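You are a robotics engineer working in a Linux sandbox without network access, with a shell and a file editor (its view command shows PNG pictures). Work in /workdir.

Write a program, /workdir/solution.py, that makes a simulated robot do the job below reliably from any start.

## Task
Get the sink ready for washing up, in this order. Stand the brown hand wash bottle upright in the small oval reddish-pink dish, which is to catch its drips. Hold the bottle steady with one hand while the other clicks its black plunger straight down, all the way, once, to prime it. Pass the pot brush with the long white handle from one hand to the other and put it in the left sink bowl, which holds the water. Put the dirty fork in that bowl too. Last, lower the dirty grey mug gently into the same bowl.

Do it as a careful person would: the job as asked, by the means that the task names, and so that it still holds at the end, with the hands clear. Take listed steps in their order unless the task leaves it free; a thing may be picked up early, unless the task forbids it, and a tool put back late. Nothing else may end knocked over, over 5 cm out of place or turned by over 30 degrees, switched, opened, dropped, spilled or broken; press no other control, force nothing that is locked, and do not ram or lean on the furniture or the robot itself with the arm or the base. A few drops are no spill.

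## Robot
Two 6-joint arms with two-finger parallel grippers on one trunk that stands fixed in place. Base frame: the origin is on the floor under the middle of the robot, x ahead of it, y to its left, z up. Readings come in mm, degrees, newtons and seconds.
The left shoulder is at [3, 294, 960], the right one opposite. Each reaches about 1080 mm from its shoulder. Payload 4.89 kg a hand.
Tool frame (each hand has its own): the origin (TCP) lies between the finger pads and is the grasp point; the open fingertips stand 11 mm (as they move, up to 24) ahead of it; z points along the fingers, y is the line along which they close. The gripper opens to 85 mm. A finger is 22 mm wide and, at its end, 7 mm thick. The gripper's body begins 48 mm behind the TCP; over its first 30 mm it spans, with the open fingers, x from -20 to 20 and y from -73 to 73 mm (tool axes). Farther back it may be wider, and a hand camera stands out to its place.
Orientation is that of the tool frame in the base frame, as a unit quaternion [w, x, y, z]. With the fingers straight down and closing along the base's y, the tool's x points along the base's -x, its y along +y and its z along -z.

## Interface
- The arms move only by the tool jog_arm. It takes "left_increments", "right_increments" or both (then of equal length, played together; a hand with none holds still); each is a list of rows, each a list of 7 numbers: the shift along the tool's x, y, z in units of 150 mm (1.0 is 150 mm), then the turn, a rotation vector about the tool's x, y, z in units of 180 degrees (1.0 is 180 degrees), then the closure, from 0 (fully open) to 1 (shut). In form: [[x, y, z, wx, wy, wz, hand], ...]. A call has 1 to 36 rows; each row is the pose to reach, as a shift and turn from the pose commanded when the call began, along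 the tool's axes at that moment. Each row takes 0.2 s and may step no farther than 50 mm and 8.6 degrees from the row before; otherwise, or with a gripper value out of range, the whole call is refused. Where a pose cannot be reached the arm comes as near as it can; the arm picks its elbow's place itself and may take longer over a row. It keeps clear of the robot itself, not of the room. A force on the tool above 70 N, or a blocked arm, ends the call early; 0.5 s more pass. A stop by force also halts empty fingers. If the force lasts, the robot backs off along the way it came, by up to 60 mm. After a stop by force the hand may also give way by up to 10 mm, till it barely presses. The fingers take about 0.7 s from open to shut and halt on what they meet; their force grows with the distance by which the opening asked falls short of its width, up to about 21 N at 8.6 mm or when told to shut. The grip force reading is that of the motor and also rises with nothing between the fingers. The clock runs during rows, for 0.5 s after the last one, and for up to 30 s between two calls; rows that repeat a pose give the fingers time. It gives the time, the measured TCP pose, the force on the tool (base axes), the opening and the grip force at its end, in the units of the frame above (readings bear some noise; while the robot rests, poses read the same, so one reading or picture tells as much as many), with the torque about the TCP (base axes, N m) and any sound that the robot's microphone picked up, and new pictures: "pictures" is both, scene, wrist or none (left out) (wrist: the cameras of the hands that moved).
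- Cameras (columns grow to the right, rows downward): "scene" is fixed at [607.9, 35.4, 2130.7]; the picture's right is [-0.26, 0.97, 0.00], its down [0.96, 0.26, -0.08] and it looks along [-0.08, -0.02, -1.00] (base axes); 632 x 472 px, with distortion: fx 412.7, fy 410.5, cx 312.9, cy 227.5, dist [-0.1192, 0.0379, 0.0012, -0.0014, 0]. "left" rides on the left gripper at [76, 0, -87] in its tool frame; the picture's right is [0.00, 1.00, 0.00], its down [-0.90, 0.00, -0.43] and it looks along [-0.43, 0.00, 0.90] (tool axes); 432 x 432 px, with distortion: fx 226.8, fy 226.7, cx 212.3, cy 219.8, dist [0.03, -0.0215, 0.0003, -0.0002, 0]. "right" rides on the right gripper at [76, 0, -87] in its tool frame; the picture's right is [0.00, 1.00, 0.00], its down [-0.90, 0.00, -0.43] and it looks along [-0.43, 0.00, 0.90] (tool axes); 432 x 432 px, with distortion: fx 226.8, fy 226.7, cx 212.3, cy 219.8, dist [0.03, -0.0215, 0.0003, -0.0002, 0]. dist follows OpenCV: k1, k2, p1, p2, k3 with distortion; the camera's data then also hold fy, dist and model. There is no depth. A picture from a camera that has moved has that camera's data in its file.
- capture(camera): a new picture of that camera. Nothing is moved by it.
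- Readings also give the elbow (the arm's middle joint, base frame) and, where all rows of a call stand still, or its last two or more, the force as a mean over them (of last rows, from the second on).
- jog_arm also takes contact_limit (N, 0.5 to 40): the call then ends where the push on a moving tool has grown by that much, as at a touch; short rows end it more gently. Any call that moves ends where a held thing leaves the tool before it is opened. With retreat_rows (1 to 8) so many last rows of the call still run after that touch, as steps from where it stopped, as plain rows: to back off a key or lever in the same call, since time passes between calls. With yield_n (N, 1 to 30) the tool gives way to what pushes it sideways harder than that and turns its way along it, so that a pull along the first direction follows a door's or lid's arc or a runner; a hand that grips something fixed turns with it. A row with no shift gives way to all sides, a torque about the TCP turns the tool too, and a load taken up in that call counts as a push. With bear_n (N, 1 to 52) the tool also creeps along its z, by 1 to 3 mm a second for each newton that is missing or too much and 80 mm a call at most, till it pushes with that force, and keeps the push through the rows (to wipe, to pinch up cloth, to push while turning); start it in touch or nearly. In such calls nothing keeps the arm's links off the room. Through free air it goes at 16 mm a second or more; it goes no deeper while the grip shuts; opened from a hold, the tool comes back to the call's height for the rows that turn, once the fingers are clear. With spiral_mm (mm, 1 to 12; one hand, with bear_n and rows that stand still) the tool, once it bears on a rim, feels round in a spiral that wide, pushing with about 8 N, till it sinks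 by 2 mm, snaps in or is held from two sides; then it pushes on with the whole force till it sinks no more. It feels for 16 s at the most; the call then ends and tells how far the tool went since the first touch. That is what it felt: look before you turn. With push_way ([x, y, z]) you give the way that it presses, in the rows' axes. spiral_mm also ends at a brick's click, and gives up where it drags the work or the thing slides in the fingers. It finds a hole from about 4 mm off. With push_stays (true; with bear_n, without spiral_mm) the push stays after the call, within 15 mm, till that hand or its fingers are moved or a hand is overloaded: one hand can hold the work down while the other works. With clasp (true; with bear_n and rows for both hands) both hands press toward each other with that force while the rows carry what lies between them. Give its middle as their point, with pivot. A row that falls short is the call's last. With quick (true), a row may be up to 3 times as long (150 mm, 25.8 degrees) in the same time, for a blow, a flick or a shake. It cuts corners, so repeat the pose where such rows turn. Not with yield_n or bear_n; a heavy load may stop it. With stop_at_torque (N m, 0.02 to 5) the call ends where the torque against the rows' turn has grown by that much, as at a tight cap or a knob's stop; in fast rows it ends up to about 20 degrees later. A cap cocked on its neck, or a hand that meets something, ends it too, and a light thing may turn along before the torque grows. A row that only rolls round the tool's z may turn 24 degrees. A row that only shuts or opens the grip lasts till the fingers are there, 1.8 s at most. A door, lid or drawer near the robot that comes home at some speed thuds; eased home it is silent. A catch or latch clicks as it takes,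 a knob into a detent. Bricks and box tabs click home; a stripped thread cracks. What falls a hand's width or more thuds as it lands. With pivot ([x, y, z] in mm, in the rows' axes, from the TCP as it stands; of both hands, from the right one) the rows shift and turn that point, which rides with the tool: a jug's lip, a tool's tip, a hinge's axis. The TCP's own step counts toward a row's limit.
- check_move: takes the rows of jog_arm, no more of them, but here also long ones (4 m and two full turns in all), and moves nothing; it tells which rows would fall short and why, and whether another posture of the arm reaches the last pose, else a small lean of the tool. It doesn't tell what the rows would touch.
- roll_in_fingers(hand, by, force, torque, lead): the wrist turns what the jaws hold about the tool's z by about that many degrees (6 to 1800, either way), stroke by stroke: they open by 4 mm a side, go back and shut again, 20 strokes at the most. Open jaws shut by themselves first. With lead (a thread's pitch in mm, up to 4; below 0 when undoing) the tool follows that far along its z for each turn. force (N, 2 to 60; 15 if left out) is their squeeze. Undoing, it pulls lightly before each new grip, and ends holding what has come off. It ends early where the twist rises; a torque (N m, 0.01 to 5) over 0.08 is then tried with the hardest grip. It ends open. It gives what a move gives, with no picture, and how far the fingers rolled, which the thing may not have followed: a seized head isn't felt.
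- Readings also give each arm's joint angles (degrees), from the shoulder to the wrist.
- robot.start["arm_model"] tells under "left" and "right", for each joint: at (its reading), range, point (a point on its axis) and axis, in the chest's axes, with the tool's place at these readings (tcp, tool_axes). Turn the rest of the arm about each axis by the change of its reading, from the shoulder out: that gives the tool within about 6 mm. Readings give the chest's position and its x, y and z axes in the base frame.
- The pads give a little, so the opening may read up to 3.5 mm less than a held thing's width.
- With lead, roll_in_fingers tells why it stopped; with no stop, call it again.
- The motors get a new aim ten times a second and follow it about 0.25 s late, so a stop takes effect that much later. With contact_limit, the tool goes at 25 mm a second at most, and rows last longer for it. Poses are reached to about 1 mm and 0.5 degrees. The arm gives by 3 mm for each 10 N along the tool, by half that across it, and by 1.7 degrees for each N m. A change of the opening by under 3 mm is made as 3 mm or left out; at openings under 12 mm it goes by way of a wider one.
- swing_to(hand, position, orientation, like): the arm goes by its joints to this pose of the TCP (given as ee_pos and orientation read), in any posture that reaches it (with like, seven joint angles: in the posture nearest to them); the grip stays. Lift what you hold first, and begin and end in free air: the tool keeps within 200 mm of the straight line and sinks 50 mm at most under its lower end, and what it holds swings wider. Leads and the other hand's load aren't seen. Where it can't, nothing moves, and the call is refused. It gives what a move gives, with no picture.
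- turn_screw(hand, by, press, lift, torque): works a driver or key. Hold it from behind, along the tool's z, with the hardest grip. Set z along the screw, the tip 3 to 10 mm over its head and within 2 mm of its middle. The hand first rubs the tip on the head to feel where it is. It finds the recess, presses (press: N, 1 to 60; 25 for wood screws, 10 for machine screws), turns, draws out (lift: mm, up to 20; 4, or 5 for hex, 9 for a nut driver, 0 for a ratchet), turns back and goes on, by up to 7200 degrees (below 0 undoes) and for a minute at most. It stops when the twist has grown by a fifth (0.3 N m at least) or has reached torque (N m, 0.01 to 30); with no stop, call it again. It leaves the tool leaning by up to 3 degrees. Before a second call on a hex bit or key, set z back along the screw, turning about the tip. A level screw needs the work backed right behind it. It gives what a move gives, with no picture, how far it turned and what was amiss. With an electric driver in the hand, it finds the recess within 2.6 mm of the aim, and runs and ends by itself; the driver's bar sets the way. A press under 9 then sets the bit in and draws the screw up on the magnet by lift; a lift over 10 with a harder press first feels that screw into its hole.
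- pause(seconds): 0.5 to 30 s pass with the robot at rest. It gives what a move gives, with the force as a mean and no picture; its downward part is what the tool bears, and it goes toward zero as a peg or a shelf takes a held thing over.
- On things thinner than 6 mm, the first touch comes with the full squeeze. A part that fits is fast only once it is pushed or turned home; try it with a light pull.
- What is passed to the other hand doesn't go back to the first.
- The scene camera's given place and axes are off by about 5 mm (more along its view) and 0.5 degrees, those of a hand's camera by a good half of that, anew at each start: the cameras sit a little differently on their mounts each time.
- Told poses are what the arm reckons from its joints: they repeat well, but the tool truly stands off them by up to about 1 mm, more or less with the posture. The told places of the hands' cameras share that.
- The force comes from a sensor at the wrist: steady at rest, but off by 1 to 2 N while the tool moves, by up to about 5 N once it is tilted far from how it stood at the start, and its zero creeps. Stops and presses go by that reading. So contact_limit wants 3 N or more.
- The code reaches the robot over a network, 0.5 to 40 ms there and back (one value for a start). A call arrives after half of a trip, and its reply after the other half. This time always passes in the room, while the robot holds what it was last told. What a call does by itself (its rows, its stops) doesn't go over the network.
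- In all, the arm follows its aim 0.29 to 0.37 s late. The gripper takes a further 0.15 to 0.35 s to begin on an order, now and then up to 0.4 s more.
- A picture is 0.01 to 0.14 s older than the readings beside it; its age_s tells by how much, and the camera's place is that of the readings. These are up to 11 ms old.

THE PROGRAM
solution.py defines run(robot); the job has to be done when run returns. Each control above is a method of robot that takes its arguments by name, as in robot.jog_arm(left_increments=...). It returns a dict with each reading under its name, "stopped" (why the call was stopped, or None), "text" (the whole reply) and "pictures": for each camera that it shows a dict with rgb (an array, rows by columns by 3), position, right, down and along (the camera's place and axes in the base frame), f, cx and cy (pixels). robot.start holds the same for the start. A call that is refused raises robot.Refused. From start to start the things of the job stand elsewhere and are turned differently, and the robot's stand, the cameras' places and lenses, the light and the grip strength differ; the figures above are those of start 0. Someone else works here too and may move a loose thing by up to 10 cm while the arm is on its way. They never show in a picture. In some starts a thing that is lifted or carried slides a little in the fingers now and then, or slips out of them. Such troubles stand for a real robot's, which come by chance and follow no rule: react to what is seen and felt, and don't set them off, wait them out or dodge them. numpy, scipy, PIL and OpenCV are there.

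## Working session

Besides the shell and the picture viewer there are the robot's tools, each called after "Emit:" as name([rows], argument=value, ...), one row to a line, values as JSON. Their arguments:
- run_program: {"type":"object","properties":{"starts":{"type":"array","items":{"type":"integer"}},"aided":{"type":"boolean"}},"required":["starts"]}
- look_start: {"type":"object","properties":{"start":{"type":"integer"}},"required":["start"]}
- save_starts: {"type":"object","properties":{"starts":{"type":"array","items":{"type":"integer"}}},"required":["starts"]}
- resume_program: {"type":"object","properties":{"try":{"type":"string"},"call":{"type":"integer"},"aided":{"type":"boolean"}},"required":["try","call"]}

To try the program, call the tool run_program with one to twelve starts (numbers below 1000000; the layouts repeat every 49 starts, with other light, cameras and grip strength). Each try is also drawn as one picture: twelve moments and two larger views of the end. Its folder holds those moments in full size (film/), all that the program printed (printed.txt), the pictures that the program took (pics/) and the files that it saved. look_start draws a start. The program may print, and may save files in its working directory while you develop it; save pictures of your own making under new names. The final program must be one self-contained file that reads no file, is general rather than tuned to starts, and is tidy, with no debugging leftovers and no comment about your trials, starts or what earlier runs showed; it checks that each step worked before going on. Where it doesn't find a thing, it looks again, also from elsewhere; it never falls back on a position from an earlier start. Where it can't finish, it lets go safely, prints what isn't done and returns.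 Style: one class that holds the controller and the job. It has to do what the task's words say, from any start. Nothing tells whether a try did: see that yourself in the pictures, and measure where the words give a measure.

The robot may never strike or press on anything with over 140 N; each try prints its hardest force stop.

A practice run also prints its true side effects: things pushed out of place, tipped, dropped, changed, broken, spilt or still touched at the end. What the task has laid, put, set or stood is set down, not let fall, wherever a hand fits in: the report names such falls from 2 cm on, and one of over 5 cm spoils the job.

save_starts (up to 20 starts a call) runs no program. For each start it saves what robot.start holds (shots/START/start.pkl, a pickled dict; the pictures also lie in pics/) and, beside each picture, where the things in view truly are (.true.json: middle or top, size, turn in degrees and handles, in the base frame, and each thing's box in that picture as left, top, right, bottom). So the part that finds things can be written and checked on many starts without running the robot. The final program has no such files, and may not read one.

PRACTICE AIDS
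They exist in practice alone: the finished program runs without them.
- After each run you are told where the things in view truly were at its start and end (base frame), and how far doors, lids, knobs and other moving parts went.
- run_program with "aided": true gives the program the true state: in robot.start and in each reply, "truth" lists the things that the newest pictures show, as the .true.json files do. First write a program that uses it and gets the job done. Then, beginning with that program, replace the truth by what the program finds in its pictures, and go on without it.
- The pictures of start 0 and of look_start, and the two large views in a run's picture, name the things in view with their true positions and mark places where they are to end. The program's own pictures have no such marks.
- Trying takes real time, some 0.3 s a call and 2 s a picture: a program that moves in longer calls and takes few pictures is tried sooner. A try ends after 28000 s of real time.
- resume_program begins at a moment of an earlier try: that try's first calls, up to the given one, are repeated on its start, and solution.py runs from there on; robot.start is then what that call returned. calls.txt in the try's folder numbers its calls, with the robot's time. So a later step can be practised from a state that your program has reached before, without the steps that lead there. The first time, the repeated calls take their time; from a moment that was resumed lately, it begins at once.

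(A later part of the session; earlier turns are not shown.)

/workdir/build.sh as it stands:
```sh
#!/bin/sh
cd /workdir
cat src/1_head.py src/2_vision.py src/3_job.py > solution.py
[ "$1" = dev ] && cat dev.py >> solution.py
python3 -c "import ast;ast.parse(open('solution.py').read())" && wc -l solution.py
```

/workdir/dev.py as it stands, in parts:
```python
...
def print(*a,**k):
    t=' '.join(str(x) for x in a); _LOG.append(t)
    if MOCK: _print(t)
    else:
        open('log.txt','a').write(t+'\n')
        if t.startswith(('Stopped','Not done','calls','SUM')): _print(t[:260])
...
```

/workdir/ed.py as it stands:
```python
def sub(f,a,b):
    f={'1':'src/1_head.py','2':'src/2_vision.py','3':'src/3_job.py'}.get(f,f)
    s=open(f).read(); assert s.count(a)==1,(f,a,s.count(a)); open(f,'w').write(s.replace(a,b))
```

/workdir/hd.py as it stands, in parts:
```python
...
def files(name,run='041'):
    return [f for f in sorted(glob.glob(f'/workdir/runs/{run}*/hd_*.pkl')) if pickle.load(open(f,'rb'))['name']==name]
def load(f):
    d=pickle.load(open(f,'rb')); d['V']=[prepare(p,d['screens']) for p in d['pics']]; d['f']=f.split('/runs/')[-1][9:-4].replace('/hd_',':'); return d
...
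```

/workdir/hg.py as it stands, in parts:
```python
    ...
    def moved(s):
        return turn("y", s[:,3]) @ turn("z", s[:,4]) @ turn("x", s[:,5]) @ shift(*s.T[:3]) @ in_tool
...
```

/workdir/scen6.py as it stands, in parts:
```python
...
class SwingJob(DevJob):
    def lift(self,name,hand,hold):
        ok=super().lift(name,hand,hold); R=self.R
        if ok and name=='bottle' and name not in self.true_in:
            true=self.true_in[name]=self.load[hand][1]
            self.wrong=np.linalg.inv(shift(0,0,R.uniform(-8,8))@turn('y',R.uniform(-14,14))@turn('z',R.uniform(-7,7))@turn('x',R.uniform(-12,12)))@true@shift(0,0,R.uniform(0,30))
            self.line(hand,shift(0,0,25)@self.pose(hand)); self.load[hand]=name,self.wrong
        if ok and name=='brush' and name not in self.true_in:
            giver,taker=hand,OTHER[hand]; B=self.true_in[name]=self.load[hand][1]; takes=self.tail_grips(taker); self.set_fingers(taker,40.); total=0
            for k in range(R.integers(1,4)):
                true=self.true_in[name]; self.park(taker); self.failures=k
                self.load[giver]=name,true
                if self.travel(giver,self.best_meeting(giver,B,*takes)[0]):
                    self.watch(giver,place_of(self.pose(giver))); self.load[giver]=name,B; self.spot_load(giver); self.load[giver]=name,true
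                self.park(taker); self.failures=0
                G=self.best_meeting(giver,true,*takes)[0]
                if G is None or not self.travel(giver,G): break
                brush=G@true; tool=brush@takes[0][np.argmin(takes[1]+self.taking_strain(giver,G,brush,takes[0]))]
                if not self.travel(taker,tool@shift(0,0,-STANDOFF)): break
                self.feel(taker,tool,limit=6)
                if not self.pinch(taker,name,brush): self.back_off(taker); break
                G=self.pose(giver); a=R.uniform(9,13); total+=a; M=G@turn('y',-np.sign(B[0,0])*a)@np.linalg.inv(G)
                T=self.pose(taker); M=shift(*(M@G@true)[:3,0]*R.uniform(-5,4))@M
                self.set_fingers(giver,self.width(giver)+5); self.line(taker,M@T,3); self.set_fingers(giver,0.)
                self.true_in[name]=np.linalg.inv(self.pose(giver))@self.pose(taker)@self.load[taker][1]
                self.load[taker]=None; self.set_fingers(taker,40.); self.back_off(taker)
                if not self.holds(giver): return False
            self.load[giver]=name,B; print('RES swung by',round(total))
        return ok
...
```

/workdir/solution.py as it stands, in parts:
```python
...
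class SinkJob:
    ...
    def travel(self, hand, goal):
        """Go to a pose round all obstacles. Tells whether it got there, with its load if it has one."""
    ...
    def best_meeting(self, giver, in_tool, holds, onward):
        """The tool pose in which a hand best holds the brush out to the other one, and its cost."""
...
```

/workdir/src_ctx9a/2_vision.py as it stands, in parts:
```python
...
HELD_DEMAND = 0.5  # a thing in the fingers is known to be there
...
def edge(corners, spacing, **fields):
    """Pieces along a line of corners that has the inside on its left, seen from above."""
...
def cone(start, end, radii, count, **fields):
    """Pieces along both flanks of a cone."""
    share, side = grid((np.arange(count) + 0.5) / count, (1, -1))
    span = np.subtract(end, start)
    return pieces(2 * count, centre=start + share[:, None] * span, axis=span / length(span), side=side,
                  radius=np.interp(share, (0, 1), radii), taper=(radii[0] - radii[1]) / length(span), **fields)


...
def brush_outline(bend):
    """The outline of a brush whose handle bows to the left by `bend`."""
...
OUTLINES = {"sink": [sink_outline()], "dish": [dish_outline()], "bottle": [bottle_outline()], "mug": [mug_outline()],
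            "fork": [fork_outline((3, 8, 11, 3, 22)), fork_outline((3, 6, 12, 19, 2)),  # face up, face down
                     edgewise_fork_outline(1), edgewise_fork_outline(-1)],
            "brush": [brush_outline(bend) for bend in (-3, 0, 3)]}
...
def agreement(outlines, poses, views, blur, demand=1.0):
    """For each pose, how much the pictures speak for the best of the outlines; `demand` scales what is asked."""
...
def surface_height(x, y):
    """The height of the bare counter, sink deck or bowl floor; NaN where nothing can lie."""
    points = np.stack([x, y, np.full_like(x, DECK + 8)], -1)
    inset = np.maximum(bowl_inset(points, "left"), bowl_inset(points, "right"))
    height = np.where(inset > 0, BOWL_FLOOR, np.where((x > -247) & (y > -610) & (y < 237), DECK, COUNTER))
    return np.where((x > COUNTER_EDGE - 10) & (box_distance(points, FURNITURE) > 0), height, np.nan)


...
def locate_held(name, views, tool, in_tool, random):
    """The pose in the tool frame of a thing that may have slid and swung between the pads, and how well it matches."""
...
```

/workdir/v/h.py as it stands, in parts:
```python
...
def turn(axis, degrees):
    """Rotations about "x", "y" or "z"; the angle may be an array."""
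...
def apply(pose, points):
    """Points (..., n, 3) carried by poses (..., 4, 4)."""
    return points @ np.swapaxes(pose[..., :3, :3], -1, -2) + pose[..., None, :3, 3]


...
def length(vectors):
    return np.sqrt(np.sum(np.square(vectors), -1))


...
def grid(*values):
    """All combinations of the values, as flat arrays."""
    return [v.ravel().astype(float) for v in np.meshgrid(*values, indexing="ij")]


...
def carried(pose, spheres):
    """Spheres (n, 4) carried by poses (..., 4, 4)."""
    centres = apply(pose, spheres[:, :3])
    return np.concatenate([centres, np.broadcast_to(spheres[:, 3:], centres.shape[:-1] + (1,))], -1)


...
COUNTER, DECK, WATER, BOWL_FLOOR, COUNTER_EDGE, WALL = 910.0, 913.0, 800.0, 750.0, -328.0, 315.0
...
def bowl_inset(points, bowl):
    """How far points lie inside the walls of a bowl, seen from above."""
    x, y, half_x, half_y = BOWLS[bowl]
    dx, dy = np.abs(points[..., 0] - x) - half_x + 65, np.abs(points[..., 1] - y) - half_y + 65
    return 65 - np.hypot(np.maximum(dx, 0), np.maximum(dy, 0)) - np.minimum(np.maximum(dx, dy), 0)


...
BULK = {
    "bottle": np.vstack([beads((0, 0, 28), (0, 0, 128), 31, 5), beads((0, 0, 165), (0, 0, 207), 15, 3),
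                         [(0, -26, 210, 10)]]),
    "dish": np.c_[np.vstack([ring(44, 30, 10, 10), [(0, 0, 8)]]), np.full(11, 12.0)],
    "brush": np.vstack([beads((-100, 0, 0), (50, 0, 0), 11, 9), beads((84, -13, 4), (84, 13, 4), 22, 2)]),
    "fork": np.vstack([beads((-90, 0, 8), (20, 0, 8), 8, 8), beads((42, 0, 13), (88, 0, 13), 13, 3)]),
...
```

```bash
cd /workdir && cat > e12.py <<'EOF'
from ed import sub
sub('2','''PLAY = (20, 3, 15, 20, 8, 30)  # how readily it shifts along the tool's x, y and z and turns about its y, z and x
''','''# How readily it shifts along the tool's x, y and z and turns about its y, z and x.
PLAY = {"bottle": (20, 3, 15, 20, 8, 30), "brush": (15, 1, 2.5, 15, 0.6, 1)}
''')
sub('2','''def sink_outline():''','''def raised_brush_outline():
    """The outline of a brush in the air, seen from any side: its handle sags, and its bristles point up and ahead."""
    spine = np.c_[(-110, -90, -60, -20, 15, 44, 62), np.zeros(7), (2, 0.5, -2, -6, -7, -8, -9)]
    radii, root = (3, 6.5, 8, 6.5, 4.7, 6, 7), np.array([70, 0, -4])
    heading, rise = np.c_[grid((-70, -35, 0, 35, 70), (10, 45)), [(0, 0), (27, 75)]]
    bristles = (turn("z", heading) @ turn("y", -rise))[:, :3, 0]
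    return np.concatenate([
        *(cone(*spine[i:i + 2], radii[i:i + 2], count, cues=(75, 0, 0, 0, 47))
          for i, count in enumerate((3, 4, 4, 4, 3))),
        cone(*spine[5:], radii[5:], 3, corner=(0, 2.5), cues=(70, 0, 0, 45, 34)),
        *(edge(root + np.outer((12, 34), way), 11, cues=(55, 0, 0, 0, 18)) for way in bristles),
        cone(root + (6, 0, 6), root + (19, 0, 17), (9, 22), 3, corner=(0, 6), cues=(0, -50, 0, 0, 25), probe=8)])


def sink_outline():''')
sub('2','''            "brush": [brush_outline(bend) for bend in (-3, 0, 3)]}
''','''            "brush": [brush_outline(bend) for bend in (-3, 0, 3)]}
HELD_OUTLINES = {"bottle": OUTLINES["bottle"], "brush": [raised_brush_outline()]}
''')
sub('2','''        return agreement(OUTLINES[name], tool @ moved(states), views, blur, HELD_DEMAND) - length(states / PLAY)
''','''        match = agreement(HELD_OUTLINES[name], tool @ moved(states), views, blur, HELD_DEMAND)
        return match - length(states / PLAY[name])
''')
sub('1','''def kitchen_distance(points):''','''def basin_inset(points):
    """How far points lie inside either of the bowls."""
    return np.maximum(bowl_inset(points, "left"), bowl_inset(points, "right"))


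def kitchen_distance(points):''')
sub('1','''    inset = np.maximum(bowl_inset(points, "left"), bowl_inset(points, "right")) - 0.04''','''    inset = basin_inset(points) - 0.04''')
sub('2','''    inset = np.maximum(bowl_inset(points, "left"), bowl_inset(points, "right"))
    height = np.where(inset > 0, BOWL_FLOOR, np.where((x > -247) & (y > -610) & (y < 237), DECK, COUNTER))
''','''    height = np.where(basin_inset(points) > 0, BOWL_FLOOR, top_height(x, y))
''')
sub('1','''    top = np.where((x > -247) & (y > -610) & (y < 237), DECK, COUNTER)
''','')
sub('1','''np.maximum(inset, COUNTER_EDGE - x), z - top, z - BOWL_FLOOR''','''np.maximum(inset, COUNTER_EDGE - x), z - top_height(x, y), z - BOWL_FLOOR''')
sub('1','''def kitchen_distance(points):''','''def top_height(x, y):
    """The height of the sink's deck or of the counter round it."""
    return np.where((x > -247) & (y > -610) & (y < 237), DECK, COUNTER)


def kitchen_distance(points):''')
sub('3','''            x, y = carried(poses, BULK[name]).T[:2]
            cost = np.where(np.all((surface_height(x, y) >= COUNTER) & (x > COUNTER_EDGE + 30), 0),
                            np.abs((self.sink @ poses)[:, 1, 3]) / 60, np.inf)
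''','''            body = carried(poses, BULK[name])
            x, y = body[..., 0], body[..., 1]
            firm = np.isfinite(surface_height(x, y)) & (x > COUNTER_EDGE + 30) & (basin_inset(body) < -35)
            cost = np.where(firm.all(1), np.abs((self.sink @ poses)[:, 1, 3]) / 60, np.inf)
''')
EOF
python3 e12.py && cat > hk.py <<'EOF'
import os; os.environ['OMP_NUM_THREADS']=os.environ['OPENBLAS_NUM_THREADS']='1'
import sys
from hd import *
for f in files('brush',sys.argv[1]):
    d=load(f); out=[]
    for seed in (0,1):
        I,v=locate_held('brush',d['V'],d['tool'],d['believed'],np.random.default_rng(seed))
        p=np.array([[-78,0,0.]]); T=d['true']; out+=[((apply(I,p)-apply(T,p))@T[:3,:3])[0],round(v,1)]
    print(d['f'],*out,'was',((apply(d['believed'],p)-apply(T,p))@T[:3,:3])[0])
EOF
python3 hk.py 042; python3 mock.py l 10 0; grep -E "grip|berth" v/mock10.txt
```

```text
1:078 [-7.   3.6 -4. ] 18.0 [-6.9  3.5 -4.2] 17.6 was [0. 0. 0.]
1:105 [-26.2  -4.2 -25.5] 6.1 [-26.   -4.5 -25.5] 5.7 was [  1.8  -1.7 -11.2]
130:069 [-4.1  0.2  2.9] 26.1 [-4.1 -0.1  3. ] 26.9 was [0. 0. 0.]
130:082 [-4.3 -0.9  2.9] 25.2 [-4.1 -1.3  3.1] 25.1 was [  1.3  -2.2 -14.6]
130:097 [-3.2 -2.3  2.7] 20.2 [-3.2 -3.1  2.5] 19.9 was [  5.7  -3.5 -29. ]
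136:070 [ 2.  -0.4 -2.9] 24.1 [ 2.  -0.4 -2.8] 24.0 was [0. 0. 0.]
136:083 [ 3.2 -2.1 -2.5] 24.2 [ 3.  -2.3 -2. ] 23.9 was [  8.1  -1.7 -13.9]
136:098 [-1.5 -0.4  8.2] 18.6 [-1.4 -1.   8.5] 18.7 was [ 19.2  -0.  -28. ]
2:069 [-2.3 -0.4 -3.5] 25.0 [-2.1 -0.5 -3.5] 25.0 was [0. 0. 0.]
2:082 [-2.  -1.3 -7. ] 27.8 [-2.5 -1.7 -6.7] 27.8 was [  0.9  -2.4 -12.9]
2:097 [-1.3 -1.2 -5.5] 18.9 [-1.3 -1.  -5.4] 18.5 was [  7.3  -2.9 -25.5]
2:112 [ 1.1 -0.  -6.7] 20.3 [ 0.8 -1.3 -6.5] 21.2 was [ 14.9  -3.4 -34.7]
5:081 [-3.3  1.7 -2.9] 17.0 [-3.4  1.8 -2.9] 16.8 was [0. 0. 0.]
5:094 [-2.2  1.7 -1.2] 21.4 [-1.7  1.8 -1.2] 21.2 was [  2.7  -0.2 -10.9]
5:109 [-1.6 -2.1 -0.5] 16.3 [-1.6 -2.1 -0.5] 15.9 was [  8.2  -1.5 -23.5]
5:119 [  3.8 -24.4 -29.9] 10.5 [  4.3 -25.2 -30.3] 10.3 was [  5.5 -23.4   3.3]
5:157 [  6.3  -0.3 -43.5] 10.5 [  5.8   0.3 -42.1] 10.2 was [  8.2  -1.4 -37.4]
7:070 [ 0.7  2.8 -2. ] 22.9 [ 0.8  2.9 -2.2] 23.4 was [0. 0. 0.]
7:084 [ 0.3  2.5 -1. ] 23.6 [ 0.2  2.2 -1. ] 23.3 was [  5.6   0.3 -11.2]
7:099 [-1.5 -0.2  0.8] 21.4 [-1.4 -0.4  1. ] 21.2 was [  7.4  -0.5 -23.2]
7:109 [  4.9 -12.1 -30.4] 14.5 [  4.7 -12.6 -30.5] 14.8 was [  1.  -12.8   3.7]
7:148 [ 10.6   4.8 -27.7] 24.6 [ 10.9   4.6 -27.3] 25.1 was [ 10.1   1.6 -25.2]
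8:069 [-0.5  2.  -1.5] 17.1 [-0.7  2.2 -1.4] 17.6 was [0. 0. 0.]
8:083 [-0.2 -1.9  2.3] 16.7 [ 0.1 -2.3  2.4] 16.8 was [  9.1  -1.7 -11.1]
8:098 [-2.2 -2.   4.6] 11.0 [-2.1 -3.1  4.4] 10.7 was [ 11.6  -2.4 -24.4]
8:113 [-9.3 -1.1 16.3] 12.3 [-9.3 -2.  16.2] 11.7 was [ 14.2  -2.6 -35.3]
8:123 [  3.9  -5.3 -64.2] 15.3 [  3.8  -5.5 -64.8] 15.5 was [  9.1  -5.4 -49.3]
8:149 [ 15.6  -1.5 -45.5] 14.8 [ 14.   -5.7 -44.5] 13.6 was [ 19.9  -4.  -45.3]
10 sim 336s calls 152 cpu 40 bR bL bR bL fR mR sep ['60', '177', '22', '72'] ['route right margin 30 FAILED 4.0s']
0 sim 290s calls 133 cpu 48 bR bR bR fR mL sep ['193', '20', '29'] []
   grip bottle right gaps 53 5 11 ahead 8 z[ 70.9  61.6 -34.2] x[25.8 22.4 94. ] q[-19.3  54.7  52.6 161.   35.2 149. ] 0.3s
   berth bottle right K[-219.  400.  914.] yaw 0 tilt 0 cost 2.1 sep -43 armgap 53 q[-11.  20.  85.  43.  46.  20.]
   grip bottle left gaps 42 57 71 ahead 8 z[ 95.3 -22.  -20.8] x[-20.3   4.7 -97.8] q[ 55.6  37.9  92.6 204.4 131.5  10.8] 0.4s
   grip brush right gaps 22 -1 18 ahead -155 z[ 16.5 -10.6 -98.1] x[96.5 22.5 13.8] q[-53.5  72.7  30.8 114.1  86.  114.3] 0.8s
   berth brush right K[-110.  720.  924.] yaw -30 tilt 0 cost 9.7 sep 60 armgap 75 q[  38.   48.   52.   95.  100. -112.]
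   grip brush left gaps 82 -2 17 ahead -152 z[-30.6   2.2 -95.2] x[ 81.3 -51.4 -27.3] q[ 14.   32.4  75.8  90.7  87.  162.4] 4.9s
   berth brush right K[ -0.  22. 796.] yaw 45 tilt 0 cost 1.8 sep 177 armgap 35 q[-39.  35. 103. 140.  68. -83.]
   grip fork right gaps 83 -1 19 ahead -146 z[  -0.   -0. -100.] x[  1.7 100.   -0. ] q[-55.6  14.2 105.7 119.8  90.   35.4] 1.7s
   berth fork right K[-88.  44. 750.] yaw 75 tilt 0 cost 10.3 sep 22 armgap 44 q[ -25.   33.  106.  139.   90. -100.]
   grip mug right gaps 55 54 74 ahead -93 z[   0.   -0. -100.] x[-24.2  97.   -0. ] q[ 38.2  15.5  95.3 110.8  90.  114.2] 2.4s
   berth mug right K[ 66. -88. 750.] yaw 60 tilt 0 cost 4.3 sep 72 armgap 76 q[-31.  45.  73. 119.  90.  44.]
```

```bash
cd /workdir && python3 - <<'EOF'
s=open('scen6.py').read()
s=s.replace("""                if self.travel(giver,self.best_meeting(giver,B,*takes)[0]):
""","""                G=self.best_meeting(giver,B,*takes)[0]
                if G is not None and k==0 and self.travel(giver,G):
""")
open('scen6.py','w').write(s)
EOF
./build.sh dev && cat scen6.py >> solution.py && awk 'length>120' src/*
```

```text
1619 solution.py
```

Emit:
run_program(starts=[1,5,7,8,10,16,46,136], aided=true)

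```text
start 1: the program ran to its end; ended at 373 s after 117 calls; force stops 0; side effects: none; picture: runs/045_start1/film.png
truly, at the start (base frame, mm): hand wash bottle middle [1022.0, 382.0, 1007.0], turned 124.0 degrees; trinket dish middle [478.0, 496.0, 919.0], turned 108.0 degrees; black hand wash pump middle [1024.0, 383.0, 1122.0], slid to -0.0 (shut 0.0, open 12.0); pot brush middle [739.0, -272.0, 770.0], turned 12.0 degrees; left sink bowl top [738.0, 205.0, 751.0], turned -90.0 degrees; dirty fork middle [472.0, -209.0, 921.0], turned -91.0 degrees; dirty mug middle [526.0, 955.0, 957.0], turned 27.0 degrees
truly, at the end (base frame, mm): hand wash bottle middle [476.0, 497.0, 1007.0], turned 120.0 degrees; trinket dish middle [478.0, 496.0, 919.0], turned 108.0 degrees; black hand wash pump middle [478.0, 498.0, 1122.0], slid to -0.0 (shut 0.0, open 12.0); pot brush middle [731.0, 225.0, 802.0], turned 44.0 degrees; left sink bowl top [738.0, 205.0, 751.0], turned -90.0 degrees; dirty fork middle [472.0, -209.0, 921.0], turned -91.0 degrees; dirty mug middle [526.0, 955.0, 957.0], turned 27.0 degrees; big plastic cup middle [476.0, -628.0, 1052.0], turned -45.0 degrees; big plastic cup middle [476.0, -628.0, 1032.0], turned -113.0 degrees; vinegar jug cap middle [626.0, -619.0, 1219.0], turned -89.0 degrees; big plastic cup middle [476.0, -628.0, 1012.0], turned -90.0 degrees; cleaning vinegar jug middle [622.0, -641.0, 1067.0], turned -89.0 degrees
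truly, parts that move: black hand wash pump slides from 0 (shut) to 12 (open) mm: -0 at the start, -0 to -0 on the way, -0 at the end; grey hand soap pump slides from 0 (shut) to 12 (open) mm: -0 at the start, -0 to -0 on the way, -0 at the end; pull-down spray head slides from 0 (shut) to 60 (open) mm: -0 at the start, -0 to -0 on the way, -0 at the end; soap dispenser pump slides from 0 (shut) to 14 (open) mm: -0 at the start, -0 to -0 on the way, -0 at the end; tap heat collar turns from 0 (shut) to 60 (open) degrees: 0 at the start, 0 to 0 on the way, 0 at the end; tap spout turns from 0 (shut) to -75 (open) degrees: 0 at the start, 0 to 0 on the way, 0 at the end
SUM again   berth bottle left K[-255.  293.  914.] yaw -68 tilt 0 cost 18.5 sep -43 armgap 18 q[-12.   7. 153. 242. 118.   2.]
RES stand_bottle 0
SUM !!! NOT OK 77 right 0 0 stopped in row 2 (right hand): the held thing left the tool; the commanded pose is now the measured one
The brush has slipped from the right hand.
SUM lost brush call 79 w 0.0 at [-112.9   29.8  999.7] yaw -99 tilt 0
SUM #82 spot brush left NO match 4.7 1.5s K[  13.5  -93.4 -145.6] err [  9.  -12.1   4. ] 7 tilt 10
SUM #85 spot brush right NO match -1.3 1.9s K[ 26.2 139.2  -3.2] err [-108.  -213.5    4. ] 150 tilt 10
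RES move_brush 1

start 5: the program ran to its end; ended at 303 s after 108 calls; force stops 0; side effects: none; picture: runs/045_start5/film.png
truly, at the start (base frame, mm): hand wash bottle middle [831.0, 141.0, 1007.0], turned 86.0 degrees; trinket dish middle [346.0, 378.0, 919.0], turned -31.0 degrees; black hand wash pump middle [834.0, 141.0, 1122.0], slid to -0.0 (shut 0.0, open 12.0); pot brush middle [589.0, -522.0, 770.0], turned 12.0 degrees; left sink bowl top [588.0, -45.0, 751.0], turned -90.0 degrees; dirty fork middle [317.0, -509.0, 921.0], turned 94.0 degrees; dirty mug middle [363.0, 523.0, 957.0], turned 88.0 degrees; tap spout middle [746.0, -298.0, 1314.0], turned to 0.0 degrees (shut 0.0, open -75.0); pull-down spray head middle [630.0, -403.0, 1108.0], slid to -0.0 (shut 0.0, open 60.0)
truly, at the end (base frame, mm): hand wash bottle middle [348.0, 378.0, 1007.0], turned 140.0 degrees; trinket dish middle [346.0, 378.0, 919.0], turned -31.0 degrees; black hand wash pump middle [350.0, 380.0, 1122.0], slid to -0.0 (shut 0.0, open 12.0); pot brush middle [602.0, 8.0, 802.0], turned 49.0 degrees; left sink bowl top [588.0, -45.0, 751.0], turned -90.0 degrees; dirty fork middle [317.0, -509.0, 921.0], turned 94.0 degrees; dirty mug middle [363.0, 523.0, 957.0], turned 88.0 degrees; pull-down spray head middle [630.0, -403.0, 1108.0], slid to -0.0 (shut 0.0, open 60.0); vinegar jug cap middle [476.0, -869.0, 1219.0], turned -89.0 degrees
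truly, parts that move: black hand wash pump slides from 0 (shut) to 12 (open) mm: -0 at the start, -0 to -0 on the way, -0 at the end; tap spout turns from 0 (shut) to -75 (open) degrees: 0 at the start, 0 to 0 on the way, 0 at the end; pull-down spray head slides from 0 (shut) to 60 (open) mm: -0 at the start, -0 to -0 on the way, -0 at the end; utensil drawer slides from 0 (shut) to 400 (open) mm: 0 at the start, 0 to 0 on the way, 0 at the end; grey hand soap pump slides from 0 (shut) to 12 (open) mm: -0 at the start, -0 to -0 on the way, -0 at the end; soap dispenser pump slides from 0 (shut) to 14 (open) mm: -0 at the start, -0 to -0 on the way, -0 at the end; tap heat collar turns from 0 (shut) to 60 (open) degrees: 0 at the start, 0 to 0 on the way, 0 at the end; tap lever turns from 0 (shut) to 40 (open) degrees: 0 at the start, 0 to 0 on the way, 0 at the end
SUM #13 spot fork right NO match -0.2 4.1s K[-247.8 -196.9  -86.7] err [266.8 -41.1   0. ] 179 tilt 0
RES stand_bottle 0
RES swung by 23
RES move_brush 0

start 7: the program ran to its end; ended at 301 s after 107 calls; force stops 0; side effects: none; picture: runs/045_start7/film.png
truly, at the start (base frame, mm): hand wash bottle middle [952.0, 136.0, 1007.0], turned -134.0 degrees; trinket dish middle [425.0, 258.0, 919.0], turned -114.0 degrees; black hand wash pump middle [950.0, 138.0, 1122.0], slid to -0.0 (shut 0.0, open 12.0); pot brush middle [689.0, -522.0, 770.0], turned 12.0 degrees; left sink bowl top [688.0, -45.0, 751.0], turned -90.0 degrees; dirty fork middle [401.0, -167.0, 921.0], turned -84.0 degrees; dirty mug middle [558.0, 676.0, 957.0], turned 63.0 degrees
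truly, at the end (base frame, mm): hand wash bottle middle [422.0, 260.0, 1007.0], turned -97.0 degrees; trinket dish middle [425.0, 258.0, 919.0], turned -114.0 degrees; black hand wash pump middle [420.0, 260.0, 1122.0], slid to -0.0 (shut 0.0, open 12.0); pot brush middle [706.0, 10.0, 802.0], turned 33.0 degrees; left sink bowl top [688.0, -45.0, 751.0], turned -90.0 degrees; dirty fork middle [401.0, -167.0, 921.0], turned -84.0 degrees; dirty mug middle [558.0, 676.0, 957.0], turned 63.0 degrees; big plastic cup middle [426.0, -878.0, 1052.0], turned -45.0 degrees; big plastic cup middle [426.0, -878.0, 1032.0], turned -113.0 degrees; big plastic cup middle [426.0, -878.0, 1012.0], turned -90.0 degrees; cleaning vinegar jug middle [572.0, -891.0, 1067.0], turned -89.0 degrees
truly, parts that move: black hand wash pump slides from 0 (shut) to 12 (open) mm: -0 at the start, -0 to -0 on the way, -0 at the end; utensil drawer slides from 0 (shut) to 400 (open) mm: 0 at the start, 0 to 0 on the way, 0 at the end; grey hand soap pump slides from 0 (shut) to 12 (open) mm: -0 at the start, -0 to -0 on the way, -0 at the end; pull-down spray head slides from 0 (shut) to 60 (open) mm: -0 at the start, -0 to -0 on the way, -0 at the end; tap spout turns from 0 (shut) to -75 (open) degrees: 0 at the start, 0 to 0 on the way, 0 at the end; soap dispenser pump slides from 0 (shut) to 14 (open) mm: -0 at the start, -0 to -0 on the way, -0 at the end; tap lever turns from 0 (shut) to 40 (open) degrees: 0 at the start, 0 to 0 on the way, 0 at the end; tap heat collar turns from 0 (shut) to 60 (open) degrees: 0 at the start, 0 to 0 on the way, 0 at the end
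RES stand_bottle 0
RES swung by 19
RES move_brush 0

start 8: the program ran to its end; ended at 334 s after 118 calls; force stops 0; side effects: none; picture: runs/045_start8/film.png
truly, at the start (base frame, mm): hand wash bottle middle [972.0, -65.0, 1007.0], turned 126.0 degrees; trinket dish middle [432.0, 108.0, 919.0], turned -49.0 degrees; black hand wash pump middle [974.0, -64.0, 1122.0], slid to -0.0 (shut 0.0, open 12.0); pot brush middle [689.0, -722.0, 770.0], turned 12.0 degrees; left sink bowl top [688.0, -245.0, 751.0], turned -90.0 degrees; dirty fork middle [416.0, -582.0, 921.0], turned -102.0 degrees; dirty mug middle [486.0, 499.0, 957.0], turned 168.0 degrees
truly, at the end (base frame, mm): hand wash bottle middle [433.0, 113.0, 1007.0], turned -166.0 degrees; trinket dish middle [432.0, 108.0, 919.0], turned -49.0 degrees; black hand wash pump middle [433.0, 115.0, 1122.0], slid to -0.0 (shut 0.0, open 12.0); pot brush middle [705.0, -199.0, 802.0], turned 49.0 degrees; left sink bowl top [688.0, -245.0, 751.0], turned -90.0 degrees; dirty fork middle [416.0, -582.0, 921.0], turned -102.0 degrees; dirty mug middle [486.0, 499.0, 957.0], turned 168.0 degrees; pull-down spray head middle [730.0, -603.0, 1108.0], slid to -0.0 (shut 0.0, open 60.0)
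truly, parts that move: black hand wash pump slides from 0 (shut) to 12 (open) mm: -0 at the start, -0 to -0 on the way, -0 at the end; pull-down spray head slides from 0 (shut) to 60 (open) mm: -0 at the start, -0 to -0 on the way, -0 at the end; utensil drawer slides from 0 (shut) to 400 (open) mm: 0 at the start, 0 to 0 on the way, 0 at the end; grey hand soap pump slides from 0 (shut) to 12 (open) mm: -0 at the start, -0 to -0 on the way, -0 at the end; tap spout turns from 0 (shut) to -75 (open) degrees: 0 at the start, 0 to 0 on the way, 0 at the end; soap dispenser pump slides from 0 (shut) to 14 (open) mm: -0 at the start, -0 to -0 on the way, -0 at the end; tap lever turns from 0 (shut) to 40 (open) degrees: 0 at the start, 0 to 0 on the way, 0 at the end; tap heat collar turns from 0 (shut) to 60 (open) degrees: 0 at the start, 0 to 0 on the way, 0 at the end
RES stand_bottle 0
RES swung by 31
RES move_brush 0

start 10: the program ran to its end; ended at 291 s after 100 calls; force stops 0; side effects: none; picture: runs/045_start10/film.png
truly, at the start (base frame, mm): hand wash bottle middle [1018.0, -398.0, 1007.0], turned 11.0 degrees; trinket dish middle [519.0, -195.0, 919.0], turned -88.0 degrees; black hand wash pump middle [1018.0, -401.0, 1122.0], slid to -0.0 (shut 0.0, open 12.0); pot brush middle [739.0, -1072.0, 770.0], turned 12.0 degrees; left sink bowl top [738.0, -595.0, 751.0], turned -90.0 degrees; dirty fork middle [478.0, -791.0, 921.0], turned -91.0 degrees; dirty mug middle [479.0, 69.0, 957.0], turned 59.0 degrees
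truly, at the end (base frame, mm): hand wash bottle middle [513.0, -192.0, 1007.0], turned 103.0 degrees; trinket dish middle [519.0, -195.0, 919.0], turned -88.0 degrees; black hand wash pump middle [515.0, -192.0, 1122.0], slid to -0.0 (shut 0.0, open 12.0); pot brush middle [744.0, -566.0, 802.0], turned -26.0 degrees; left sink bowl top [738.0, -595.0, 751.0], turned -90.0 degrees; dirty fork middle [478.0, -791.0, 921.0], turned -91.0 degrees; dirty mug middle [479.0, 69.0, 957.0], turned 59.0 degrees
truly, parts that move: black hand wash pump slides from 0 (shut) to 12 (open) mm: -0 at the start, -0 to -0 on the way, -0 at the end; utensil drawer slides from 0 (shut) to 400 (open) mm: 0 at the start, 0 to 0 on the way, 0 at the end; grey hand soap pump slides from 0 (shut) to 12 (open) mm: -0 at the start, -0 to -0 on the way, -0 at the end; tap spout turns from 0 (shut) to -75 (open) degrees: 0 at the start, 0 to 0 on the way, 0 at the end; pull-down spray head slides from 0 (shut) to 60 (open) mm: -0 at the start, -0 to -0 on the way, -0 at the end; tap lever turns from 0 (shut) to 40 (open) degrees: 0 at the start, 0 to 0 on the way, 0 at the end; tap heat collar turns from 0 (shut) to 60 (open) degrees: 0 at the start, 0 to 0 on the way, 0 at the end; soap dispenser pump slides from 0 (shut) to 14 (open) mm: -0 at the start, -0 to -0 on the way, -0 at the end
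RES stand_bottle 0
RES swung by 0
RES move_brush 1

start 16: the program ran to its end; ended at 260 s after 95 calls; force stops 0; side effects: none; picture: runs/045_start16/film.png
truly, at the start (base frame, mm): hand wash bottle middle [873.0, 54.0, 1007.0], turned -53.0 degrees; trinket dish middle [299.0, 242.0, 919.0], turned 7.0 degrees; black hand wash pump middle [871.0, 52.0, 1122.0], slid to -0.0 (shut 0.0, open 12.0); pot brush middle [589.0, -622.0, 770.0], turned 12.0 degrees; left sink bowl top [588.0, -145.0, 751.0], turned -90.0 degrees; dirty fork middle [286.0, -506.0, 921.0], turned -105.0 degrees; dirty mug middle [309.0, 380.0, 957.0], turned -54.0 degrees; tap spout middle [746.0, -398.0, 1314.0], turned to 0.0 degrees (shut 0.0, open -75.0); pull-down spray head middle [630.0, -503.0, 1108.0], slid to -0.0 (shut 0.0, open 60.0); tap lever middle [817.0, -399.0, 1041.0], turned to 0.0 degrees (shut 0.0, open 40.0); tap heat collar middle [826.0, -388.0, 990.0], turned to 0.0 degrees (shut 0.0, open 60.0); cutting board middle [879.0, -326.0, 1046.0], turned -90.0 degrees; grey hand soap pump middle [851.0, -70.0, 1078.0], slid to -0.0 (shut 0.0, open 12.0)
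truly, at the end (base frame, mm): hand wash bottle middle [302.0, 241.0, 1007.0], turned 9.0 degrees; trinket dish middle [299.0, 242.0, 919.0], turned 7.0 degrees; black hand wash pump middle [303.0, 239.0, 1122.0], slid to -0.0 (shut 0.0, open 12.0); pot brush middle [580.0, -90.0, 802.0], turned 33.0 degrees; left sink bowl top [588.0, -145.0, 751.0], turned -90.0 degrees; dirty fork middle [286.0, -506.0, 921.0], turned -105.0 degrees; dirty mug middle [309.0, 380.0, 957.0], turned -54.0 degrees; pull-down spray head middle [630.0, -503.0, 1108.0], slid to -0.0 (shut 0.0, open 60.0); tap spout middle [746.0, -398.0, 1314.0], turned to 0.0 degrees (shut 0.0, open -75.0)
truly, parts that move: black hand wash pump slides from 0 (shut) to 12 (open) mm: -0 at the start, -0 to -0 on the way, -0 at the end; tap spout turns from 0 (shut) to -75 (open) degrees: 0 at the start, 0 to 0 on the way, 0 at the end; pull-down spray head slides from 0 (shut) to 60 (open) mm: -0 at the start, -0 to -0 on the way, -0 at the end; tap lever turns from 0 (shut) to 40 (open) degrees: 0 at the start, 0 to 0 on the way, 0 at the end; tap heat collar turns from 0 (shut) to 60 (open) degrees: 0 at the start, 0 to 0 on the way, 0 at the end; grey hand soap pump slides from 0 (shut) to 12 (open) mm: -0 at the start, -0 to -0 on the way, -0 at the end; utensil drawer slides from 0 (shut) to 400 (open) mm: 0 at the start, 0 to 0 on the way, 0 at the end
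RES stand_bottle 0
RES swung by 9
RES move_brush 0

start 46: the program ran to its end; ended at 305 s after 106 calls; force stops 0; side effects: none; picture: runs/045_start46/film.png
truly, at the start (base frame, mm): hand wash bottle middle [906.0, -154.0, 1007.0], turned -94.0 degrees; trinket dish middle [363.0, 164.0, 919.0], turned 8.0 degrees; black hand wash pump middle [903.0, -154.0, 1122.0], slid to -0.0 (shut 0.0, open 12.0); pot brush middle [639.0, -622.0, 770.0], turned 12.0 degrees; left sink bowl top [638.0, -145.0, 751.0], turned -90.0 degrees; dirty fork middle [326.0, -464.0, 921.0], turned -94.0 degrees; dirty mug middle [362.0, 526.0, 957.0], turned 141.0 degrees
truly, at the end (base frame, mm): hand wash bottle middle [362.0, 162.0, 1007.0], turned -24.0 degrees; trinket dish middle [363.0, 164.0, 919.0], turned 8.0 degrees; black hand wash pump middle [361.0, 159.0, 1122.0], slid to -0.0 (shut 0.0, open 12.0); pot brush middle [633.0, -92.0, 802.0], turned 17.0 degrees; left sink bowl top [638.0, -145.0, 751.0], turned -90.0 degrees; dirty fork middle [326.0, -464.0, 921.0], turned -94.0 degrees; dirty mug middle [362.0, 526.0, 957.0], turned 141.0 degrees; vinegar jug cap middle [526.0, -969.0, 1219.0], turned -89.0 degrees; pull-down spray head middle [680.0, -503.0, 1108.0], slid to -0.0 (shut 0.0, open 60.0); big plastic cup middle [376.0, -978.0, 1052.0], turned -45.0 degrees; big plastic cup middle [376.0, -978.0, 1032.0], turned -113.0 degrees; big plastic cup middle [376.0, -978.0, 1012.0], turned -90.0 degrees
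truly, parts that move: black hand wash pump slides from 0 (shut) to 12 (open) mm: -0 at the start, -0 to -0 on the way, -0 at the end; pull-down spray head slides from 0 (shut) to 60 (open) mm: -0 at the start, -0 to -0 on the way, -0 at the end; utensil drawer slides from 0 (shut) to 400 (open) mm: 0 at the start, 0 to 0 on the way, 0 at the end; grey hand soap pump slides from 0 (shut) to 12 (open) mm: -0 at the start, -0 to -0 on the way, -0 at the end; tap spout turns from 0 (shut) to -75 (open) degrees: 0 at the start, 0 to 0 on the way, 0 at the end; tap lever turns from 0 (shut) to 40 (open) degrees: 0 at the start, 0 to 0 on the way, 0 at the end; tap heat collar turns from 0 (shut) to 60 (open) degrees: 0 at the start, 0 to 0 on the way, 0 at the end; soap dispenser pump slides from 0 (shut) to 14 (open) mm: -0 at the start, -0 to -0 on the way, -0 at the end
RES stand_bottle 0
RES swung by 21
RES move_brush 0

start 136: the program ran to its end; ended at 314 s after 107 calls; force stops 0; side effects: none; picture: runs/045_start136/film.png
truly, at the start (base frame, mm): hand wash bottle middle [958.0, 26.0, 1007.0], turned 163.0 degrees; trinket dish middle [402.0, 177.0, 919.0], turned -73.0 degrees; black hand wash pump middle [959.0, 28.0, 1122.0], slid to -0.0 (shut 0.0, open 12.0); pot brush middle [689.0, -622.0, 770.0], turned 12.0 degrees; left sink bowl top [688.0, -145.0, 751.0], turned -90.0 degrees; dirty fork middle [400.0, -400.0, 921.0], turned -90.0 degrees; dirty mug middle [398.0, 538.0, 957.0], turned 90.0 degrees
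truly, at the end (base frame, mm): hand wash bottle middle [405.0, 180.0, 1007.0], turned -80.0 degrees; trinket dish middle [402.0, 177.0, 919.0], turned -73.0 degrees; black hand wash pump middle [402.0, 179.0, 1122.0], slid to -0.0 (shut 0.0, open 12.0); pot brush middle [657.0, -96.0, 802.0], turned 50.0 degrees; left sink bowl top [688.0, -145.0, 751.0], turned -90.0 degrees; dirty fork middle [400.0, -400.0, 921.0], turned -90.0 degrees; dirty mug middle [398.0, 538.0, 957.0], turned 90.0 degrees; big plastic cup middle [426.0, -978.0, 1052.0], turned -45.0 degrees; big plastic cup middle [426.0, -978.0, 1032.0], turned -113.0 degrees; big plastic cup middle [426.0, -978.0, 1012.0], turned -90.0 degrees
truly, parts that move: black hand wash pump slides from 0 (shut) to 12 (open) mm: -0 at the start, -0 to -0 on the way, -0 at the end; utensil drawer slides from 0 (shut) to 400 (open) mm: 0 at the start, 0 to 0 on the way, 0 at the end; grey hand soap pump slides from 0 (shut) to 12 (open) mm: -0 at the start, -0 to -0 on the way, -0 at the end; pull-down spray head slides from 0 (shut) to 60 (open) mm: -0 at the start, -0 to -0 on the way, -0 at the end; tap spout turns from 0 (shut) to -75 (open) degrees: 0 at the start, 0 to 0 on the way, 0 at the end; soap dispenser pump slides from 0 (shut) to 14 (open) mm: -0 at the start, -0 to -0 on the way, -0 at the end; tap lever turns from 0 (shut) to 40 (open) degrees: 0 at the start, 0 to 0 on the way, 0 at the end; tap heat collar turns from 0 (shut) to 60 (open) degrees: 0 at the start, 0 to 0 on the way, 0 at the end
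RES stand_bottle 0
RES swung by 24
RES move_brush 0
```

```bash
cd /workdir; for s in 1 5 7 8 10 16 46 136; do echo == $s; grep -E "HELD|take |sits|lost|berth b|FAILED|NOT OK|lowered" runs/045_start$s/log.txt | cut -c1-150; done; sed -n '/^#72/,/^#80/p' runs/045_start1/log.txt | grep -E "^#|SUM" | cut -c1-220
```

```text
== 1
   berth bottle left K[-255.  293.  914.] yaw 0 tilt 0 cost 7.3 sep -43 armgap 50 q[  4.  16.  97.  41. 157. 163.]
   route left margin 30 FAILED 3.8s
   route left margin 20 FAILED 3.8s
   route left margin 12 FAILED 3.8s
   route left margin 12 FAILED 3.3s
SUM again   berth bottle left K[-255.  293.  914.] yaw -68 tilt 0 cost 18.5 sep -43 armgap 18 q[-12.   7. 153. 242. 118.   2.]
#34 HELD bottle change 56 mm 13 deg tilt 14 off-side 14 centre err [ 1.6  1.7 -0.3] true tilt 13
#38 HELD bottle change 1 mm 1 deg tilt 1 off-side 12 centre err [ 1.1  1.5 -1.2] true tilt 1
   lowered True [ 0.5  0.1 -0.8]
#43 HELD bottle change 4 mm 1 deg tilt 1 off-side 11 centre err [ 0.2  1.  -1.7] true tilt 0
   sits True [-1.8 -1.4  3.3] tilt 0.6
#70 HELD brush change 9 mm 3 deg tilt 3 off-side 34 centre err [ 1.5  2.4 -3.8] true tilt 13
SUM !!! NOT OK 77 right 0 0 stopped in row 2 (right hand): the held thing left the tool; the commanded pose is now the measured one
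SUM lost brush call 79 w 0.0 at [-112.9   29.8  999.7] yaw -99 tilt 0
#104 HELD brush change 14 mm 4 deg tilt 5 off-side 26 centre err [ 3.9 -2.6 -5.1] true tilt 7
   take True w 16.8
   berth brush left K[ -0.  22. 796.] yaw 45 tilt 0 cost 2.0 sep 296 armgap 33 q[ 18.  38. 100. 149. 109.  61.]
   lowered True [0.4 0.1 0.6]
== 5
   berth bottle right K[-240.  420.  914.] yaw -8 tilt 0 cost 3.1 sep -43 armgap 31 q[ 49.  45.  85. 208.  45. -14.]
#36 HELD bottle change 37 mm 13 deg tilt 12 off-side 20 centre err [ 0.1  0.8 -2. ] true tilt 12
#40 HELD bottle change 1 mm 3 deg tilt 1 off-side 15 centre err [-0.1  0.3 -0.8] true tilt 0
   lowered True [ 0.4  0.5 -0.8]
#45 HELD bottle change 1 mm 1 deg tilt 0 off-side 18 centre err [-0.1 -0.2 -2.5] true tilt 0
   sits True [ 0.4 -0.2  2.5] tilt 0.1
#71 HELD brush change 2 mm 3 deg tilt 2 off-side 13 centre err [ 1.3  2.8 -0.9] true tilt 12
#95 HELD brush change 5 mm 21 deg tilt 21 off-side 13 centre err [-0.7  2.8  0.4] true tilt 28
   take True w 16.8
   berth brush left K[ 22.  44. 796.] yaw 45 tilt 10 cost 6.3 sep 362 armgap 38 q[ 45.  43.  89. 133. 126.  89.]
   lowered True [0.4 0.1 0.5]
== 7
   berth bottle right K[-262.  299.  914.] yaw 0 tilt 0 cost 1.7 sep -43 armgap 46 q[ 43.  26. 101. 185.  64. -13.]
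#35 HELD bottle change 19 mm 13 deg tilt 7 off-side 43 centre err [-1.6 -1.6 -0.5] true tilt 8
#39 HELD bottle change 5 mm 10 deg tilt 3 off-side 32 centre err [-1.  -2.1 -0.6] true tilt 2
   lowered True [-0.1  0.5  0.2]
#44 HELD bottle change 2 mm 4 deg tilt 1 off-side 41 centre err [-1.  -1.  -1.1] true tilt 1
   sits True [-2.3  2.5  3.9] tilt 0.7
#70 HELD brush change 2 mm 1 deg tilt 2 off-side 12 centre err [1.4 2.9 0.8] true tilt 12
#94 HELD brush change 5 mm 18 deg tilt 18 off-side 12 centre err [0.2 3.2 2.7] true tilt 26
   take True w 17.5
   berth brush left K[ 22.  44. 796.] yaw 30 tilt 10 cost 4.8 sep 217 armgap 53 q[ 36.  48.  74. 121. 117.  60.]
   lowered True [0.7 0.2 0.1]
== 8
   berth bottle right K[-256.  352.  914.] yaw -30 tilt 0 cost 3.6 sep -43 armgap 50 q[ 23.  12. 122. 183.  37. -46.]
#35 HELD bottle change 33 mm 12 deg tilt 10 off-side 33 centre err [-0.6 -1.8 -0.9] true tilt 10
#39 HELD bottle change 3 mm 4 deg tilt 1 off-side 24 centre err [-0.2 -3.6 -1. ] true tilt 1
   lowered True [-0.8  0.3 -0.5]
#44 HELD bottle change 1 mm 1 deg tilt 1 off-side 24 centre err [-0.7 -4.2 -1.2] true tilt 1
   sits True [-3.   2.2  3.8] tilt 0.8
#70 HELD brush change 3 mm 2 deg tilt 2 off-side 31 centre err [0.9 2.2 0.1] true tilt 13
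#104 HELD brush change 6 mm 31 deg tilt 31 off-side 31 centre err [-0.4 -0.2  1.6] true tilt 38
   take True w 17.1
   berth brush left K[ 22.  44. 803.] yaw 45 tilt 20 cost 10.4 sep 292 armgap 24 q[ 50.  70.  34. 111. 129. 102.]
   lowered True [ 0.6 -0.5 -0.2]
== 10
   berth bottle right K[-222.  402.  914.] yaw 0 tilt 0 cost 2.1 sep -43 armgap 53 q[-11.  19.  86.  44.  46.  28.]
   route right margin 30 FAILED 3.6s
#32 HELD bottle change 22 mm 18 deg tilt 6 off-side 50 centre err [ 5.3 -3.9 -0. ] true tilt 6
#36 HELD bottle change 2 mm 1 deg tilt 1 off-side 67 centre err [ 4.8 -1.3 -0.1] true tilt 4
   lowered True [-0.5  0.5  1.2]
#41 HELD bottle change 6 mm 8 deg tilt 3 off-side 67 centre err [ 2.1 -0.1 -0.1] true tilt 3
   sits True [-7.3  3.5  5. ] tilt 2.6
   berth brush right K[-110.  720.  924.] yaw -30 tilt 0 cost 9.5 sep 59 armgap 73 q[  37.   48.   51.   95.  100. -113.]
   route right margin 30 FAILED 3.8s
   lowered True [-0.9 -0.3  0.6]
#87 HELD brush change 5 mm 1 deg tilt 1 off-side 33 centre err [-4.1 -0.4 -2.1] true tilt 8
   take True w 17.7
   berth brush right K[  0.  22. 796.] yaw -30 tilt 0 cost 1.9 sep 229 armgap 49 q[-23.  31. 109. 150.  91.   8.]
   lowered True [0.1 0.  0.6]
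== 16
   berth bottle right K[-285.  385.  914.] yaw 0 tilt 0 cost 2.4 sep -43 armgap 32 q[ 51.  20. 118. 207.  68. -16.]
#35 HELD bottle change 41 mm 15 deg tilt 11 off-side 55 centre err [ 0.1 -0.2 -1.4] true tilt 11
#39 HELD bottle change 4 mm 1 deg tilt 1 off-side 63 centre err [ 0.3  0.6 -3.9] true tilt 1
   lowered True [ 0.1 -0.  -3.2]
#44 HELD bottle change 4 mm 1 deg tilt 1 off-side 63 centre err [-0.5  1.9 -2.8] true tilt 0
   sits True [4.5 2.  2.2] tilt 0.9
#69 HELD brush change 1 mm 2 deg tilt 2 off-side 11 centre err [ 1.   0.6 -0.4] true tilt 11
#82 HELD brush change 8 mm 7 deg tilt 7 off-side 11 centre err [ 3.5  0.  -0.2] true tilt 14
   take True w 17.2
   berth brush left K[ -0.  44. 796.] yaw 30 tilt 0 cost 3.2 sep 309 armgap 49 q[ 48.  50.  71. 111. 114.  77.]
   lowered True [-0.  -0.1  0.3]
== 46
   berth bottle right K[-276.  312.  914.] yaw -22 tilt 0 cost 5.2 sep -43 armgap 21 q[ 34.  26. 121. 221.  41. -10.]
#34 HELD bottle change 48 mm 14 deg tilt 11 off-side 23 centre err [ 0.8  1.  -2.2] true tilt 10
#38 HELD bottle change 2 mm 3 deg tilt 1 off-side 27 centre err [-0.6  0.6 -1.3] true tilt 2
   lowered True [-0.3 -0.6 -1.1]
#43 HELD bottle change 4 mm 3 deg tilt 2 off-side 30 centre err [-0.7  1.  -2.9] true tilt 1
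   sits True [-1.3  3.4  2.2] tilt 2.0
#69 HELD brush change 4 mm 0 deg tilt 1 off-side 13 centre err [2.9 4.9 0.9] true tilt 19
#93 HELD brush change 9 mm 18 deg tilt 18 off-side 13 centre err [1.7 3.2 2. ] true tilt 27
   take True w 17.6
   berth brush left K[ -0.  44. 816.] yaw 15 tilt 29 cost 9.5 sep 293 armgap 20 q[ 43.  44.  74. 119. 110.  47.]
   lowered True [-0.3  0.3  0.5]
== 136
   berth bottle right K[-287.  321.  914.] yaw -8 tilt 0 cost 4.0 sep -43 armgap 49 q[  30.   28.   79.   75.   29. -134.]
#35 HELD bottle change 35 mm 9 deg tilt 7 off-side 18 centre err [-1.9  0.6 -0.6] true tilt 8
#39 HELD bottle change 1 mm 0 deg tilt 1 off-side 22 centre err [-1.9  0.2 -0.4] true tilt 1
   lowered True [ 0.3  0.  -0.4]
#44 HELD bottle change 2 mm 2 deg tilt 0 off-side 23 centre err [-1.5  1.3 -1.4] true tilt 0
   sits True [1.2 1.3 3.6] tilt 0.1
#70 HELD brush change 3 mm 1 deg tilt 1 off-side 13 centre err [ 4.7  4.1 -0.2] true tilt 16
#94 HELD brush change 10 mm 22 deg tilt 21 off-side 12 centre err [1.8 1.5 0.8] true tilt 31
   take True w 16.8
   berth brush left K[-22.  44. 816.] yaw 45 tilt 29 cost 9.8 sep 234 armgap 32 q[ 44.  51.  62. 115. 119.  88.]
   lowered True [ 0.4 -0.6  0.2]
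#72 t203.1 L play<travel<lift<move_brush n18  p[ 662.5  319.  1084.6] F[ 0.6 -0.4 -0.4] M[0.06, 0.12, -0.04] w40.4 g0.0  
#73 t208.2 L play<follow<line<feel n22 {'contact_limit': 6} p[ 639.2  309.2 1005.6] F[ 0.7 -1.   0.4] M[0.15, 0.11, -0.07] w40.4 g0.0  
#74 t209.7 L play<set_fingers<pinch<lift n2  p[ 640.5  309.7 1006. ] F[4.1 0.5 0.1] M[0.07, -0.03, -0.04] w17.6 g32.0  
#75 t212.1 R play<set_fingers<lift<move_brush n2  p[ 620.2  235.1 1015.5] F[ 0.1  1.  -0.2] M[-0.14, 0.0, -0.04] w16.4 g0.1  
#76 t214.0 L play<follow<line<lift n6  p[ 639.2  312.5 1019.5] F[ 0.4 -0.2 -0.6] M[0.09, 0.09, -0.03] w17.6 g32.1  
#77 t215.5 R play<set_fingers<lift<move_brush n2  p[ 620.2  235.1 1015.4] F[0.2 0.8 0.2] M[-0.12, 0.02, -0.02] w0.0 g23.2 stopped in row 2 (right hand): the held thing left the tool; the commanded pose is now the measure
SUM !!! NOT OK 77 right 0 0 stopped in row 2 (right hand): the held thing left the tool; the commanded pose is now the measured one
#78 t217.0 L play<set_fingers<lift<move_brush n2  p[ 639.2  312.8 1019.1] F[ 0.6 -0.3  0.3] M[0.05, 0.09, -0.02] w40.4 g0.0  ['heard: thud']
#79 t219.5 L play<follow<line<back_off n9  p[ 660.2  309.9 1101.5] F[ 0.4 -0.6  0. ] M[0.1, 0.08, -0.04] w40.8 g0.0  
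SUM lost brush call 79 w 0.0 at [-112.9   29.8  999.7] yaw -99 tilt 0
#80 t229.2 R play<travel<<genexpr><park n27  p[ 330.  -479.6 1279.6] F[0.8 1.1 0.2] M[-0.15, 0.11, 0.01] w0.0 g23.3  
```

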